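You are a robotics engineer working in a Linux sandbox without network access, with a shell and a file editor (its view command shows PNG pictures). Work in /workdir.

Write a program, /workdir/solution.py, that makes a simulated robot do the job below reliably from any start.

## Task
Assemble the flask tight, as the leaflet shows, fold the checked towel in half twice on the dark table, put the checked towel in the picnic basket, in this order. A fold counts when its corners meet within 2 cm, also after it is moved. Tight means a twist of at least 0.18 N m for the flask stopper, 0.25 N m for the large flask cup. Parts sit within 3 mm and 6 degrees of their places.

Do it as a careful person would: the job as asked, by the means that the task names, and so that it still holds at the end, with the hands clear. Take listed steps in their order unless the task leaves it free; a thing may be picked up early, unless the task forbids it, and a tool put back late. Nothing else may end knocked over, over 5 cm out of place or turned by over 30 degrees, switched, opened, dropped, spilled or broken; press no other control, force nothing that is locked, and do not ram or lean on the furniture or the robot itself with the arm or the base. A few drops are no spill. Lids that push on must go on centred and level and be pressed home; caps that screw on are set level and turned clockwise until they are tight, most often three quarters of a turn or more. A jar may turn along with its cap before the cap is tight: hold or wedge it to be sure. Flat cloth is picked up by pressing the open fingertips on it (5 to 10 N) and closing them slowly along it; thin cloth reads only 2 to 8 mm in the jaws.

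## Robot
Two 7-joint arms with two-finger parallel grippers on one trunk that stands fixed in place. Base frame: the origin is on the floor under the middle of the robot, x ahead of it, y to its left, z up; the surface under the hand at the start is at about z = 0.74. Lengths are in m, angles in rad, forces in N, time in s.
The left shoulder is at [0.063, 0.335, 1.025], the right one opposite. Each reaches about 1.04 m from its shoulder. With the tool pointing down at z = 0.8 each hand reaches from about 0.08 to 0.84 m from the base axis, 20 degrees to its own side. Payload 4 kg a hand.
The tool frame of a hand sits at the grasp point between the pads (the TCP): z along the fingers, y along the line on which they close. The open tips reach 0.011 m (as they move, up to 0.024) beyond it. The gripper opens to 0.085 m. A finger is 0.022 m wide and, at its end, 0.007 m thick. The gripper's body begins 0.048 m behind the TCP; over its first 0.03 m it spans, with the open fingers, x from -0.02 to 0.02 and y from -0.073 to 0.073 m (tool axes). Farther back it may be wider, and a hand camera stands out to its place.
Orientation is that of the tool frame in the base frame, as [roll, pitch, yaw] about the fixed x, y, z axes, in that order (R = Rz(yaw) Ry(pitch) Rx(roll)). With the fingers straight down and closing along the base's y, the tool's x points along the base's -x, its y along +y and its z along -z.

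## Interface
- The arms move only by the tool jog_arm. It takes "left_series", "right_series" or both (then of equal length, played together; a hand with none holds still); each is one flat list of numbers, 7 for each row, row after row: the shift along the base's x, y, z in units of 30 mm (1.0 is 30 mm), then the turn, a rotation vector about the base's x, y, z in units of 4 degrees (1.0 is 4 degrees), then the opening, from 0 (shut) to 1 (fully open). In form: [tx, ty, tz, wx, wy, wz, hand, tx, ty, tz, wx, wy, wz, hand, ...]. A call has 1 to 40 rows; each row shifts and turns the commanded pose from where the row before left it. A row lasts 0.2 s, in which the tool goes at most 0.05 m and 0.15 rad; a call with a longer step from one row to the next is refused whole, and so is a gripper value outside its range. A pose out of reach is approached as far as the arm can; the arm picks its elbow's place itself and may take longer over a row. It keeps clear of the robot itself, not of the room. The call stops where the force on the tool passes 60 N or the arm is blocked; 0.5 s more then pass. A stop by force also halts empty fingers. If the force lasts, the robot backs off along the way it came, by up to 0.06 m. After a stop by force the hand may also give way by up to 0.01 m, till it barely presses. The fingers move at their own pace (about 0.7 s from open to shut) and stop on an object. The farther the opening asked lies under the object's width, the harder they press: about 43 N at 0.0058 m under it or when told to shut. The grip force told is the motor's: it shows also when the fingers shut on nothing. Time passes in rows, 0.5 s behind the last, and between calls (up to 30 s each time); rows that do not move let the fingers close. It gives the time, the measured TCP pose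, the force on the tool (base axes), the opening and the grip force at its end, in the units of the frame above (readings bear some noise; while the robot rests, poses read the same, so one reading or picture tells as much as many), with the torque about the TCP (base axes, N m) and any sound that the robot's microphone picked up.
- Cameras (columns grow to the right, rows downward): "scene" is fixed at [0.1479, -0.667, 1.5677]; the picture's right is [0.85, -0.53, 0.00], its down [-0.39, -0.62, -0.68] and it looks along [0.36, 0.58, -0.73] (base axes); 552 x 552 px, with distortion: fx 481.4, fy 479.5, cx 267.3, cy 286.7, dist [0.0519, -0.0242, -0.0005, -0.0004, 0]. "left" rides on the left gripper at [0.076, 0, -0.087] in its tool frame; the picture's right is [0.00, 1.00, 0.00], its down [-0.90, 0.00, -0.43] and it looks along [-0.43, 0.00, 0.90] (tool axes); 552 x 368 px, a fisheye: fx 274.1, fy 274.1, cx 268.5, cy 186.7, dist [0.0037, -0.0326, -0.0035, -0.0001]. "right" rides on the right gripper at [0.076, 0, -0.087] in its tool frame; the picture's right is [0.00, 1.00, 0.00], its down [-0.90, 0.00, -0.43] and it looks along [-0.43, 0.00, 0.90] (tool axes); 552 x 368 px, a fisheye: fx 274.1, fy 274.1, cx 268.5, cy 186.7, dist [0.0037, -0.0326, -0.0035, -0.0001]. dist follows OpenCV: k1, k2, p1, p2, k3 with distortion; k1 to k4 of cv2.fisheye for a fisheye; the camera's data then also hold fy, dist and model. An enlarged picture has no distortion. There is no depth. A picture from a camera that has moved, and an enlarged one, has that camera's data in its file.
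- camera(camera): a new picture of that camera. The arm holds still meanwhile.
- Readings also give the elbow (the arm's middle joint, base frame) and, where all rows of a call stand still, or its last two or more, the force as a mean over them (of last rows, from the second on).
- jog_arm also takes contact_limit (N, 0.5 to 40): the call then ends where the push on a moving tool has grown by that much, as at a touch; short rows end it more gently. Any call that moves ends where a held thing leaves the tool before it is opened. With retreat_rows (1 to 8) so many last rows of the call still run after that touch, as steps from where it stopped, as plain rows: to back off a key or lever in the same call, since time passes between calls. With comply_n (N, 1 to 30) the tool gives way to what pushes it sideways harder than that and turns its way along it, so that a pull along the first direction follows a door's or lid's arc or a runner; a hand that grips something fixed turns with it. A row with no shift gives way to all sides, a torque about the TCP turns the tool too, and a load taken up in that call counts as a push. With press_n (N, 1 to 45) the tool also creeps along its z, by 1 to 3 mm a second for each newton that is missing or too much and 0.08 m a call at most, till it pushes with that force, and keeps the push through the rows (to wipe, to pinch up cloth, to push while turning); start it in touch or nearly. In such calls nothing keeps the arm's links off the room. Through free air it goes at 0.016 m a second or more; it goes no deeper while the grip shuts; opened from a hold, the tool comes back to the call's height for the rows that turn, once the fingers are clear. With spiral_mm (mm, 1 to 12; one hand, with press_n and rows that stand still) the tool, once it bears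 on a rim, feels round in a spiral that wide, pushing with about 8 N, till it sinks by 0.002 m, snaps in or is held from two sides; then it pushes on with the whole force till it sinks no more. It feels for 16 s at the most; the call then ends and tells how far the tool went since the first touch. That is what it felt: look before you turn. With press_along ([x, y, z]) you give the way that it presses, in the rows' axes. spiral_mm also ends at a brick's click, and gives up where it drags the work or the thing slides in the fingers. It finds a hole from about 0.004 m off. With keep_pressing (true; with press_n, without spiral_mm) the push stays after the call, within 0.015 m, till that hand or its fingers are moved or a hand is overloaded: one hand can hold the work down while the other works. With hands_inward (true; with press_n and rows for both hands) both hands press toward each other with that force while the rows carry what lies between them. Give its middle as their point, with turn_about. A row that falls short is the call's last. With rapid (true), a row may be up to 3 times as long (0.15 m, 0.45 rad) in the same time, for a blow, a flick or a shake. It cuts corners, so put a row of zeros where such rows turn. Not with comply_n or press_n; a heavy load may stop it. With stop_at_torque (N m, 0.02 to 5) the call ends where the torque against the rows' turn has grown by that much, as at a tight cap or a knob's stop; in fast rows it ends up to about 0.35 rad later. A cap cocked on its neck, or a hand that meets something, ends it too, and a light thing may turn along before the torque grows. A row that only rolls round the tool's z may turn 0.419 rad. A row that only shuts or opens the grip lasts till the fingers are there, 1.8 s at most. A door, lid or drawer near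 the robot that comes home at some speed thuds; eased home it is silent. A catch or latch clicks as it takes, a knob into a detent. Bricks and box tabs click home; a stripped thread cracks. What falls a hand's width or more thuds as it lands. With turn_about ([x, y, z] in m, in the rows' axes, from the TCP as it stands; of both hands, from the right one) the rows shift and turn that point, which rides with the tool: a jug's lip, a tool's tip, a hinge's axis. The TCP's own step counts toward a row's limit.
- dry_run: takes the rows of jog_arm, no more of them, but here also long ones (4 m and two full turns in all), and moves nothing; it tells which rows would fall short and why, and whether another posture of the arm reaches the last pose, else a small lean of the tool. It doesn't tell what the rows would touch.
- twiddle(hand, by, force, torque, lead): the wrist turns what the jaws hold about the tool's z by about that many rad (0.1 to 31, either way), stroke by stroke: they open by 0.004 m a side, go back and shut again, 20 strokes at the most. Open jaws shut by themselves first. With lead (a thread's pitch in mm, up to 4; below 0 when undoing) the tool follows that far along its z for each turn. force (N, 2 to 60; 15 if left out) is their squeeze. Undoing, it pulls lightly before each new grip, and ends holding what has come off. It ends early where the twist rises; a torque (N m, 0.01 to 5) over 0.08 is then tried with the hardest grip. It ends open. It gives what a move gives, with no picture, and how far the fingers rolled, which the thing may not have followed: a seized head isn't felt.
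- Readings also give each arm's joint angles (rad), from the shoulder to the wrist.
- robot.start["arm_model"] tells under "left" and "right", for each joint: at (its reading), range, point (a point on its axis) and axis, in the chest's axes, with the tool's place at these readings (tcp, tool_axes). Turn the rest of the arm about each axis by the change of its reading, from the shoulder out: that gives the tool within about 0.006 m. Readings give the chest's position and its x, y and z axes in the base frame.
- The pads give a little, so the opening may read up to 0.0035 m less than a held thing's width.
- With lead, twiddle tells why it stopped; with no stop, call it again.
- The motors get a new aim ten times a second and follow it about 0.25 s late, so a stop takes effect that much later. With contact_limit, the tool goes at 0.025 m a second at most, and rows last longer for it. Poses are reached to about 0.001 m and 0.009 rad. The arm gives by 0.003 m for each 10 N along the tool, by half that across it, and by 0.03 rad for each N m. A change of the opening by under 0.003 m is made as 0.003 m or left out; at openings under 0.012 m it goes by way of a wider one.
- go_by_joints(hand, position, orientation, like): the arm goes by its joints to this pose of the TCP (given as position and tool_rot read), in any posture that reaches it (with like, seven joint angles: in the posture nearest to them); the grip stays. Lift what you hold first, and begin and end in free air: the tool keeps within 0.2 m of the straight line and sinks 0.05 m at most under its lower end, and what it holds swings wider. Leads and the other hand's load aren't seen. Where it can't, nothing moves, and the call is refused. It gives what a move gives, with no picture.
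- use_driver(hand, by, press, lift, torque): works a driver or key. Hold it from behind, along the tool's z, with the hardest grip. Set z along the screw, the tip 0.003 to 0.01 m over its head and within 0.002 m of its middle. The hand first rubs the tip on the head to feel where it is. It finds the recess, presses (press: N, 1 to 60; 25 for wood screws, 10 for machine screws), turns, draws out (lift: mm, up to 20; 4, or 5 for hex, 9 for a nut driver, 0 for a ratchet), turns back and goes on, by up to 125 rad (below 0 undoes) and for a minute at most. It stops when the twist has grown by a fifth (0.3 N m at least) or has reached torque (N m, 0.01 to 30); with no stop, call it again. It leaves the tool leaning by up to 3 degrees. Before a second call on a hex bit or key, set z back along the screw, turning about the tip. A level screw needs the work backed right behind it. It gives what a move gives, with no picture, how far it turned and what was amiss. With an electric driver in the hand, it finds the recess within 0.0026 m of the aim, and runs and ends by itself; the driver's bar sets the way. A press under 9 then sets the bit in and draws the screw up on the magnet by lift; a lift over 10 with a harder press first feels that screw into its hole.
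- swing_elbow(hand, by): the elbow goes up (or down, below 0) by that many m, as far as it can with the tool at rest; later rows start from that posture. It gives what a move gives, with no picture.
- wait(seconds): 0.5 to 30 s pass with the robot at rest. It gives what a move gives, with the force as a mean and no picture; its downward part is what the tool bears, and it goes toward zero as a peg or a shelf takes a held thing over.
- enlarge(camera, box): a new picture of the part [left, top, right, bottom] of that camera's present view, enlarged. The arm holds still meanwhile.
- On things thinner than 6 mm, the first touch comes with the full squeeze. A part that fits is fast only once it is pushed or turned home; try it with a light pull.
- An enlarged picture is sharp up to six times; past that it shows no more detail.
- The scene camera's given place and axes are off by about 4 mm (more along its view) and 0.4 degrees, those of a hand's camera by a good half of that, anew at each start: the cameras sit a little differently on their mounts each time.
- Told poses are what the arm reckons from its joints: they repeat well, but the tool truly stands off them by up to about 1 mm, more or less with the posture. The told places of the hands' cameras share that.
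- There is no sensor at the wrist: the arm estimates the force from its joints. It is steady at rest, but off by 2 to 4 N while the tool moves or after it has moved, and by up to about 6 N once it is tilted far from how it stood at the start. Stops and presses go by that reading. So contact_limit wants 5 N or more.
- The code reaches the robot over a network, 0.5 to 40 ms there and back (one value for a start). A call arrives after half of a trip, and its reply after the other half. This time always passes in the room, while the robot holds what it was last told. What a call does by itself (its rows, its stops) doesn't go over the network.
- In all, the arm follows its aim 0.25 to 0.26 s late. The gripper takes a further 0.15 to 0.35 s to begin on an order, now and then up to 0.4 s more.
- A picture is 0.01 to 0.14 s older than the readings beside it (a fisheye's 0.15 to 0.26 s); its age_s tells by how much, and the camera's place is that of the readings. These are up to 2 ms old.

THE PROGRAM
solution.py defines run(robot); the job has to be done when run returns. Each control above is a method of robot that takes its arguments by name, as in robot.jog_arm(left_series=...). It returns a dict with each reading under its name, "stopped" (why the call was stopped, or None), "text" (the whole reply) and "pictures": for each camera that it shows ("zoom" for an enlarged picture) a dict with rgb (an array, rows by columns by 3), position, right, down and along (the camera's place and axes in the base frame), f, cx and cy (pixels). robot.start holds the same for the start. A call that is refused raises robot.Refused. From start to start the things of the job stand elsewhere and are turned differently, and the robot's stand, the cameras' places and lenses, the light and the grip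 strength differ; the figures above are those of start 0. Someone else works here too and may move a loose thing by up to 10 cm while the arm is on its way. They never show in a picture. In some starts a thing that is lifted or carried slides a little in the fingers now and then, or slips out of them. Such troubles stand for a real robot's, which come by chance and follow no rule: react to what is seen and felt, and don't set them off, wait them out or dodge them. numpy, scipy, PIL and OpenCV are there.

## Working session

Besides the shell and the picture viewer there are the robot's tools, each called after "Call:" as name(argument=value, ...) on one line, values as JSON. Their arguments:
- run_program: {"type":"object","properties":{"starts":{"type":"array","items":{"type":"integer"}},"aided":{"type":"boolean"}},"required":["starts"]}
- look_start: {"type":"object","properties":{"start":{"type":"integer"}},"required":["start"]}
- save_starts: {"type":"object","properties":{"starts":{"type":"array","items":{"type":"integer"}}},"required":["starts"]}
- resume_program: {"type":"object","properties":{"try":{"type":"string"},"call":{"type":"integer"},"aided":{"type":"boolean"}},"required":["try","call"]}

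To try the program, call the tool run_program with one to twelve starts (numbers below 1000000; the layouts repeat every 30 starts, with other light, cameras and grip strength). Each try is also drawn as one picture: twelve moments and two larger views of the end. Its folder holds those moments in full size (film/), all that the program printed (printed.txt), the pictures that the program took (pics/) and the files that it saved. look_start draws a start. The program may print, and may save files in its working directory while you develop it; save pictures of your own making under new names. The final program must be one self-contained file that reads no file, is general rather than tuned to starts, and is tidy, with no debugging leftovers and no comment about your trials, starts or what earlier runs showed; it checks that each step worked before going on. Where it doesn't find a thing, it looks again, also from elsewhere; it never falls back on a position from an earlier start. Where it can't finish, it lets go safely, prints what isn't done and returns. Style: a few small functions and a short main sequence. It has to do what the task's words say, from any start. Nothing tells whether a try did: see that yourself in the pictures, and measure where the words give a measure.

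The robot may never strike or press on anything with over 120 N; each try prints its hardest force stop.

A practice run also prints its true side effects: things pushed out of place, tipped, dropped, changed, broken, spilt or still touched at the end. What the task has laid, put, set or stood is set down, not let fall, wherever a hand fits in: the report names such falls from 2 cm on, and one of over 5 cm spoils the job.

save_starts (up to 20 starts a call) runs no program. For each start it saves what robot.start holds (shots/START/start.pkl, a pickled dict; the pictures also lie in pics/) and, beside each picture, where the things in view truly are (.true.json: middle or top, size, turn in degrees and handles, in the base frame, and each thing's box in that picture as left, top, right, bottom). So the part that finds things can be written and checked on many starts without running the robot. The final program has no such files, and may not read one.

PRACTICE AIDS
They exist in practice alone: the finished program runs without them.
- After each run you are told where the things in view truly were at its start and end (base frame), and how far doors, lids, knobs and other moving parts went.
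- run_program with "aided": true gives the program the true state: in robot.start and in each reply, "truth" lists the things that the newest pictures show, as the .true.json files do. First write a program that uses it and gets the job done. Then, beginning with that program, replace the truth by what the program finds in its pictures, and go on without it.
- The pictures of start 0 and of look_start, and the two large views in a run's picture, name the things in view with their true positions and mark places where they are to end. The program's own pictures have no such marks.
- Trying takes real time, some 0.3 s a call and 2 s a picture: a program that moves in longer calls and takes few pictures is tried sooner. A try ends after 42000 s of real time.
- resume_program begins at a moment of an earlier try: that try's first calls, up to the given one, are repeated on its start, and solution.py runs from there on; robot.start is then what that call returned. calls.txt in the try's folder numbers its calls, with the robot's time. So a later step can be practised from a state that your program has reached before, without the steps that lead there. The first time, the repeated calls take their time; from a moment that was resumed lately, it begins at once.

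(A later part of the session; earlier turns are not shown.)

```bash
cd /workdir && wc -l src/*.py dev/x35.py dev/dbg.py && cat src/f_towel.py
```

```text
   269 src/a_core.py
   242 src/b_see.py
   240 src/c_table.py
   487 src/d_flask.py
   461 src/e_cloth.py
   403 src/f_towel.py
    87 src/g_main.py
    47 dev/x35.py
    21 dev/dbg.py
  2257 total


# ---------------------------------------------------------------- spreading, folding and packing the towel

PATIENCE = 6000                             # seconds after which the towel is given up


def check_time(arms):
    if arms[0].clock > PATIENCE:
        raise Failure("the towel kept coming out askew")


def spans(outline):
    """The towel's width at three distances from its near edge, and its depth at three places."""
    ahead, left, centre = outline.ahead, outline.left, outline.centre
    hem = outline.edge(centre, -ahead)
    return (np.array([outline.chord(hem + depth * ahead, left) for depth in (0.04, 0.13, 0.21)]),
            np.array([outline.chord(centre + out * outline.size[1] * left, ahead) for out in (-0.42, 0, 0.42)]))


def lies_open(outline):
    """Whether the towel shows its whole length and breadth, but for a far hem that may be turned back."""
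    widths, depths = spans(outline)
    log("    widths", np.round(widths, 3), "depths", np.round(depths, 3))
    return np.all(np.abs(widths - LONG) < 0.012) and np.all((depths > 0.255) & (depths < SHORT + 0.012))


def long_middle(outline):
    """The left and the right end of the open towel's long middle line, or False if its checks don't bear that out."""
    hem = np.array([outline.edge(outline.centre + out * outline.left, -outline.ahead) for out in (0.17, 0, -0.17)])
    line = outline.middle_line(hem + (SHORT / 2 - 0.002) * outline.ahead, outline.ahead)
    return line is not None and [outline.edge(end, unit(end - other)) for end, other in (line[::2], line[::-2])]


def corners_clean(arms, table, outline, end, slack):
    """Whether neither of the near (-1) or the far (1) corners is turned in."""
    return all(Corner(arm, table, outline, end, -arm.winding).miss < slack for arm in arms)


def lies_narrow(outline):
    """Whether the towel lies as it would with a short hem turned over."""
    widths, depths = spans(outline)
    return 0.345 < widths.min() < LONG - 0.012 and np.ptp(widths) < 0.05 and np.median(depths) > 0.24


def hem_poses(arms, table, outline, first, second):
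    """Poses in which the hands pinch the towel at two vertices, the left one's first; None if they can't.
    Jaws that close across a hem crease it, so they close along whatever may be a short hem if they can,
    and they keep off the very corners of a long one.
    A folded towel is pinched farther in, which takes its top layer only."""
    axis, inward = ABREAST + wrap(bearing(second - first) - ABREAST), outline.inward(first, second)
    inboard = (second - first) * 0.085 * (length(second - first) > 0.42)
    places = [outline.inside(vertex + 0.006 * inward, 0.035 if outline.folded else 0.015)
              for vertex in (first + inboard, second - inboard)]
    across, along = (axis, axis + np.pi), (axis + np.pi / 2,) * 2
    for yaws, pitch in ((across if length(second - first) > SHORT + 0.035 else along, 0), (across, 0.35)):
        poses = {arm: stance(arm, table, at(xy, 0), yaw, pitch) for arm, xy, yaw in zip(arms, places, yaws)}
        if (all(pose is not None and length(pose[1][1:]) < 0.55 for pose in poses.values())
                and length(places[1] - places[0]) > 0.18 and arms_gap(poses) > 0.185):
            return poses
    return None


def best_poses(arms, table, outline, luck):
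    """Poses for both hands at the ends of a long hem, or what comes nearest to that; None if there are none."""
    def merit(first, second):
        aslant = abs(wrap(bearing(second - first) - ABREAST))
        return outline.hem_likeness(first, second) - 2 * (first[0] + second[0]) - 0.1 * aslant + luck()

    pairs = [(first, second) for first in outline.vertices for second in outline.vertices
             if length(first - second) > 0.2 and first[1] - second[1] > -0.2 * length(first - second)]
    pairs.sort(key=lambda pair: -merit(*pair))
    return next(filter(None, (hem_poses(arms, table, outline, *pair) for pair in pairs[:12])), None)


def end_poses(arms, table, outline, side):
    """Poses for both hands at the ends of the left (1) or the right (-1) short hem, or None."""
    corners = [outline.corner(end, side)[0] for end in (side, -side)]
    return hem_poses(arms, table, outline, *corners) or hem_poses(arms, table, outline, *corners[::-1])


def pinch_near(arms, table, outline, tip):
    """Pinch the towel near this place with the nearer hand."""
    xy = outline.inside(tip, 0.035 if outline.folded else 0.02)
    arm, other = sorted(arms, key=lambda arm: length(xy - arm.shoulder[:2]))
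    rest(other, table)
    poses = {arm: stance(arm, table, at(xy, 0), bearing(xy - arm.shoulder[:2]))}
    mark([xy])
    approach(poses)
    pinch(poses)


def spread_once(arms, table, zone, outline, luck, by_end):
    """Lay the towel out anew with both hands or, if it is too small a heap for that, pinch it with one."""
    poses = by_end and end_poses(arms, table, outline, by_end) or best_poses(arms, table, outline, luck)
    if poses is None:
        return pinch_near(arms, table, outline, max(outline.vertices, key=lambda tip: outline.corner_likeness(tip) + luck()))
    mark([pose[0] for pose in poses.values() if pose])
    approach(poses)
    pinch(poses)
    carrier = Carrier(arms, table)
    by_far_hem = heading(carrier.axis + np.pi / 2) @ (outline.centre - carrier.middle) < 0
    carrier.stretch(zone)
    if carrier.span > SHORT:
        carrier.lay(zone.y, SHORT, zone.far - 0.035)
    else:
        carrier.lay_sideways(zone, np.pi / 2 if by_far_hem and np.ptp(carrier.yaws) < 1 else -np.pi / 2)
    release(arms)


def shed(arms, table, zone):
    """If a hand still holds the towel, lay it out with that hand; end with both hands open."""
    keeper = holding(arms)[-1:]
    release([arm for arm in arms if arm not in keeper and arm.width == 0], BITE)
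    for arm in keeper:
        trail(arm, arms[arms[0] is arm], table, zone)


def finger_pose(tip, attitude, width, side):
    """The pose that puts the left (1) or the right (-1) fingertip at this point."""
    return tip - tool_axes(attitude) @ [0, side * width / 2, tip_reach(width)], np.array(attitude, float)


def stroke(arm, table, anchor, outward, widths=np.linspace(0.013, JAWS, 13)):
    """Press down and work the jaws so that one finger stays at the anchor and the other wipes outward."""
    attitude = [wrap(bearing(outward) + arm.winding * np.pi / 2), 0, 0]
    widths = [widths[0]] * 5 + [*widths] + [widths[-1]] * 2
    poses = [finger_pose(at(anchor, 0.01), attitude, width, -arm.winding) for width in widths]
    if not all(arm.reaches(*pose, 0.003) for pose in poses) or hand_room(table, poses, max(widths)) < 0:
        return log("    no stroke")
    if length(arm.aim - poses[0][0]) > 0.15:
        approach({arm: poses[0]})
    arm.width = widths[0]
    follow({arm: [(poses[0][0] + height * UP, poses[0][1]) for height in (0.04, 0.015, 0)]}, pause=2)
    arm.call("jog_arm", **{f"{arm.side}_series": arm.rows(poses, widths)}, press_n=6, press_along=[0, 0, -1])
    arm.width = widths[-1]
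    arm.resync()
    st([arm], "stroked")
    lift([arm], 0.04)


def smooth(arms, table, outline, depths):
    """Stroke both ends of the towel outward at these distances from its near edge, to open a hem that is turned over."""
    for arm, outward in zip(arms, (outline.left, -outline.left)):
        hem = outline.edge(outline.centre + 0.13 * outward, -outline.ahead)
        for inner in (hem + depth * outline.ahead for depth in depths):
            stroke(arm, table, outline.edge(inner, outward) - (LONG - outline.chord(inner, outward) + 0.028) * outward, outward)


def dress_corners(arms, table, outline):
    """Stroke the near corners outward if they are turned in, and crimp them so that they don't curl up."""
    for arm in arms:
        if not arm.lens_error.any():
            calibrate_on_checks(arm, table, outline.centre - 0.13 * arm.winding * outline.left)
        corner = Corner(arm, table, outline, -1, -arm.winding)
        outward = -unit(corner.inward.sum(0))
        if corner.miss > 0.006:
            stroke(arm, table, corner.tip - 0.06 * outward, outward)
        crimp(arm, table, outline, corner)


def spread_out(arms, table, zone, dice):
    """Lay the towel out again and again till it lies flat; returns the ends of its long middle line then."""
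    dressed, smoothed, smoothings = False, False, 0
    for done in range(25):
        check_time(arms)
        outline, slack = see_towel(arms, table, zone), min(0.0003 * done, 0.004)
        try:
            line, narrow = lies_open(outline) and long_middle(outline), lies_narrow(outline)
            if line and dressed and corners_clean(arms, table, outline, -1, 0.0065 + slack):
                return line
            if line and not dressed and corners_clean(arms, table, outline, 1, 0.0095 + slack):
                dressed = True
                dress_corners(arms, table, outline)
            elif narrow and not smoothed:
                dressed, smoothed, smoothings = False, True, smoothings + 1
                smooth(arms, table, outline, (0.19, 0.11, 0.025) if smoothings % 2 else np.arange(0.02, 0.2, 0.04))
            else:
                dressed, smoothed, by_end = False, False, dice.choice((1, -1)) if narrow and smoothings % 4 == 0 else 0
                spread_once(arms, table, zone, outline, lambda: 0.03 * min(done, 12) * dice.normal(), by_end)
        except Mishap as mishap:
            print(f"{mishap}; trying again")
            log("MISHAP", mishap)
        shed(arms, table, zone)
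    raise Mishap("the towel would not lie flat")


def fold_lengthwise(arms, table, zone, line):
    """Pinch both ends of the long middle line, so that the halves hang together, and lay them down."""
    inward = unit(line[1] - line[0])
    poses = {arm: stance(arm, table, at(end + 0.014 * way, 0), bearing(way))
             for arm, end, way in zip(arms, line, (inward, -inward))}
    flat(arms, line)
    approach(poses)
    pinch(poses, 0.041)
    carrier = Carrier(arms, table)
    carrier.carry([(carrier.middle, SHORT / 2 + 0.01, carrier.axis)])
    carrier.lay(zone.y, SHORT / 2, np.clip(0.56, table.front + 0.2, zone.far - 0.06), 0.012, 0.4)
    release(arms)


def short_middle(outline):
    """The near and the far end of the strip's short middle line."""
    guess = np.mean([outline.edge(outline.centre + 0.04 * outline.ahead, way) for way in (outline.left, -outline.left)], 0)
    line = outline.middle_line(guess[None], outline.left)
    if line is None:
        raise Mishap("the strip's checks are out of step with its ends")
    return [outline.edge(line[0], way) for way in (-outline.ahead, outline.ahead)]


def open_side(zone):
    """On which side, left (1) or right (-1), the second fold leaves the towel's corners; that is the near hand's."""
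    return -1 if zone.y > -0.03 else 1


def fold_across(arms, table, zone, outline):
    """Raise the strip's short middle line from its far end, clamp the sloping ridge near the hems, and lift it level."""
    def on_ridge(arm, rise, slope, short=0.0, back=0.0):
        along, depth, pitch = holds[arm]
        attitude = np.array([bearing(ahead), pitch + slope, 0])
        crest = at(hems - back * ahead, rise) + along * np.append(np.cos(slope) * ahead, np.sin(slope))
        return crest + (depth - short - tip_reach(0)) * tool_axes(attitude)[:, 2], attitude

    (far, near), (hems, fold), ahead = arms[::-open_side(zone)], short_middle(outline), outline.ahead
    holds = {far: (length(fold - hems) - 0.017, 0.02, -0.37), near: (0.04, 0.018, 0.15)}
    start = fold - 0.017 * ahead - 0.001 * far.winding * outline.left
    poses = {far: stance(far, table, at(start, 0), bearing(ahead), -0.22), near: on_ridge(near, 0, 0.55, 0.07, 0.03)}
    strip(arms, outline, hems)
    approach(poses)
    pinch({far: poses[far]}, 0.046, 0.003)
    follow({far: [on_ridge(far, 0.002, slope) for slope in (0.3, 0.42, 0.55)]}, step=0.015)
    squeeze(far)
    near.width = 0.06
    if V["kind"]:
        follow({far: [on_ridge(far, 0.03, 0.5)], near: [on_ridge(near, 0.01, 0.55, 0.07, 0.03)]}, step=0.015, pause=1)
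    follow({far: [on_ridge(far, 0.002, 0.75)], near: [on_ridge(near, 0.002, 0.75, 0.07, 0.02)]}, step=0.015)
    follow({near: [on_ridge(near, 0.002, 0.75, short) for short in (0.055, 0)]}, step=0.02, pause=1)
    peek(near, "astride %d" % V["k"], r=0.07)
    near.grip(0)
    squeeze(near)
    st(arms, "clamped"); rel(arms, "d:clamped")
    if near.opening > 0.007:
        release(arms, 0.04)
        raise Mishap("the ridge of the second fold came out double")
    back = max(hems[0] - 0.4, 0)
    stations = (0.015, 0.55), (0.035, 0.35), (0.1, 0.12, 0, max(back - 0.03, 0)), (LONG / 2 + 0.025, 0.12, 0, back)
    follow({arm: [on_ridge(arm, *station) for station in stations] for arm in arms}, step=0.02)
    carrier, square = Carrier(arms, table), ABREAST + 0.2 * far.winding
    carrier.keep_pitches()
    carrier.carry([(carrier.middle, LONG / 2 + 0.01, axis) for axis in (carrier.axis, square)], step=0.025, pause=2)
    rel(arms, "turned")
    carrier.lay(np.clip(0.05, zone.y, zone.y + 0.1), LONG / 2, table.front + 0.225, 0.006, 0.45, square)
    rel(arms, "F2 laid")
    release(arms)


def fits(outline, size, slack):
    """Whether the towel is a rectangle of this depth and width, with nothing sticking out by more than the slack."""
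    excess = outline.size - size
    log("    fits", excess, outline.area / np.prod(size), "skew", bearing(outline.ahead))
    return np.all((excess > -0.012) & (excess < slack)) and outline.area > 0.94 * np.prod(size)


def folded_well(arm, table, outline, end, side, floor):
    """Whether the corners meet in the given corner of the outline; as time goes by, less margin is asked for."""
    limit = 0.0172 + 0.004 * arm.clock / PATIENCE
    return fits(outline, (LONG / 2, SHORT / 2), 0.018) and corner_gap(arm, table, outline, end, side, floor) < limit


def fold_twice(arms, table, zone, dice):
    """Spread the towel out and fold it in half both ways; returns its outline then."""
    fold_lengthwise(arms, table, zone, spread_out(arms, table, zone, dice))
    outline = see_towel(arms, table, zone); gaps(arms[0])
    if not fits(outline, (SHORT / 2, LONG), (0.011, 0.022)):
        raise Mishap("the first fold came out askew")
    fold_across(arms, table, zone, outline)
    outline = see_towel(arms, table, zone); gaps(arms[0])
    rest(arms[0], table)
    if not folded_well(arms[1], table, outline, -1, open_side(zone), 0.001):
        pinch_near(arms, table, outline, outline.corner(-1, open_side(zone))[0])
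        raise Mishap("the corners of the second fold don't meet")
    return outline


def drift(before, after, wood, xy, most):
    """How far the checks round this place have moved toward the robot between two pictures from one place."""
    points = Grid(xy - [most + 0.03, 0.038], xy + [0.03, 0.038], 0.001).level(0.006)
    first, second = (tones(sample(view, points), wood)[..., 1] for view in (before, after))
    _, match, _, (column, row) = cv2.minMaxLoc(cv2.matchTemplate(second, first[-55:-5, 8:-8], cv2.TM_CCOEFF_NORMED))
    log("    drift", match, row - len(first) + 55, column - 8)
    if match < 0.5:
        raise Mishap("the towel went out of sight")
    return 0.001 * np.array([row - len(first) + 55, column - 8])


def push_out(arms, table, outline, overhang):
    """Push the folded towel by its fold till its hems overhang the table's edge; returns the middle of the hems."""
    def behind(xy, height):
        return at(xy, height) - tip_reach(JAWS) * tool_axes(leaning)[:, 2], leaning

    pusher, watcher = arms
    rest(watcher, table)
    hems, fold = (outline.edge(outline.centre, way * outline.ahead) for way in (-1, 1))
    leaning, looking = np.array([bearing(outline.ahead), 0.5, 0]), np.array([0, 0.3, 0])
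    watcher.go(draw_in(watcher, lens_over(at((table.front + 0.12, hems[1] - 0.26), 0), looking, 0.36), looking), looking)
    if not follow({pusher: [behind(fold + out * outline.ahead, height)
                            for out, height in ((0.022, 0.08), (0.022, 0.02), (0.022, 0.007), (0.008, 0.007))]}, pause=2):
        raise Mishap("the hand did not get behind the towel")
    before = watcher.picture()
    for _ in range(8):
        step = min(hems[0] - table.front + overhang, 0.028)
        if step < 0.002:
            follow({pusher: [(pusher.aim + shift, leaning) for shift in ([0.015, 0, 0.003], [0.015, 0, 0.12])]})
            return hems
        pusher.go(pusher.aim - [step, 0, 0], step=0.008, pause=3)
        after = watcher.picture()
        hems, before = hems + drift(before, after, wood_colour(after), hems + [0.062, -0.025], step), after
        rel(arms, "pushed %.0f" % (1000 * (hems[0] - table.front)))
    raise Mishap("the towel did not slide")


def clamp_hems(arm, table, y, roll, dip):
    """Get one finger under the overhanging hems, raise them and shut the jaws on all layers."""
    def lower_tip(out, height, width=JAWS):
        return finger_pose(at((table.front - out, y), height), attitude, width, -1)

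    for lean in (0, 0.15, 0.3, 0.45):
        attitude = np.array([np.pi / 2, -lean, -roll])
        way = [lower_tip(*place) for place in ((0.045, 0.1), (0.042, 0), (0.034, -0.9 * dip), (0.006, -dip),
                                               (0.006, -0.7 * dip), (0.01, -0.3 * dip), (0.008, 0.003))]
        if all(arm.reaches(*pose, 0.005) for pose in way):
            break
    travel(arm, table, *way[0])
    if not follow({arm: way[1:]}, step=0.011):
        raise Mishap("the finger did not get under the towel")
    peek(arm, "under", at((table.front, y), 0), 0.06)
    widths = [*np.arange(0.075, 0, -0.01), 0, 0]
    poses = [lower_tip(0.008, 0.004, max(width, 0.004)) for width in widths]
    arm.call("jog_arm", **{f"{arm.side}_series": arm.rows(poses, widths)})
    arm.aim = poses[-1][0]
    arm.grip(0)
    squeeze(arm)
    st([arm], "clamped"); peek(arm, "clamped", r=0.06)
    if not 0.0036 < arm.opening < 0.007:
        release([arm], 0.04)
        raise Mishap("the jaws did not get the towel's four layers")


def lay_in_basket(arm, table):
    """Lift the clamped towel, draw it over the basket's near rim and along its floor."""
    def along_basket(stations):
        centre, angle = table.basket
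        return [stance(arm, table, at(centre + along * heading(angle), height), angle - np.pi / 2, lean, -roll)
                for along, height, roll in stations]

    def carry(route, **options):
        if not follow({arm: route}, **options) or not holding([arm], 0.003):
            raise Mishap("the towel did not follow the hand")

    tips, (yaw, lean, roll) = tips_of(arm)[:2], arm.attitude
    carry([stance(arm, table, at(tips + [back, 0], height), yaw, lean, share * roll)
           for back, height, share in ((0.005, 0.04, 0.9), (0.05, 0.14, 0.4), (0.11, 0.22, 0), (0.11, 0.28, 0))], pause=2)
    rel([arm], "lifted")
    carry(along_basket([(-0.185, 0.28, 0)]), pause=3)
    table.set_basket(find_basket([arm.picture()]) or table.basket)
    carry(along_basket([(-0.185, 0.28, 0), (-0.185, 0.22, 0)]), pause=2)
    carry(along_basket([(-0.13, 0.19, 0), (-0.03, 0.12, -0.05), (0.03, 0.06, -0.1), (0.072, 0.022, -0.15)]), step=0.02)
    rel([arm], "in basket")
    release([arm], 0.03)


def see_basket(arms, table):
    """The towel's outline as seen from above the basket and the share of it that lies inside, or (None, 0)."""
    rest(arms[0], table)
    (x, y), _ = table.basket
    try:
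        outline = see_towel(arms[1:], table, Zone(x - 0.16, x + 0.185, y, WICKER))
    except Mishap:
        return None, 0
    return outline, table.in_basket(outline.grid.xy[outline.mask]).mean()


def pack(arms, table, zone, outline):
    """Take the folded towel by all its layers and lay it in the basket; the robot's stand may leave little room for that."""
    left, right = arms
    overhang, roll, dip = (0.03, 0.7, 0.036) if table.front > STAND + 0.09 else (0.026, 0.55, 0.02)
    hems = push_out(arms, table, outline, overhang)
    rest(left, table)
    clamp_hems(right, table, hems[1], roll, dip)
    lay_in_basket(right, table)
    outline, inside = see_basket(arms, table)
    log("    inside", inside); gaps(left)
    if inside < 0.98 or not folded_well(right, table, outline, 1, -open_side(zone), 0.006):
        raise Mishap("the towel does not lie well folded in the basket")


def fetch(arms, table, zone):
    """Bring the towel back to the zone if it is still held or lies in the basket."""
    shed(arms, table, zone)
    outline, inside = see_basket(arms, table)
    if inside > 0.15:
        pinch_near(arms, table, outline, outline.corner(1, -open_side(zone))[0])
        shed(arms, table, zone)
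```

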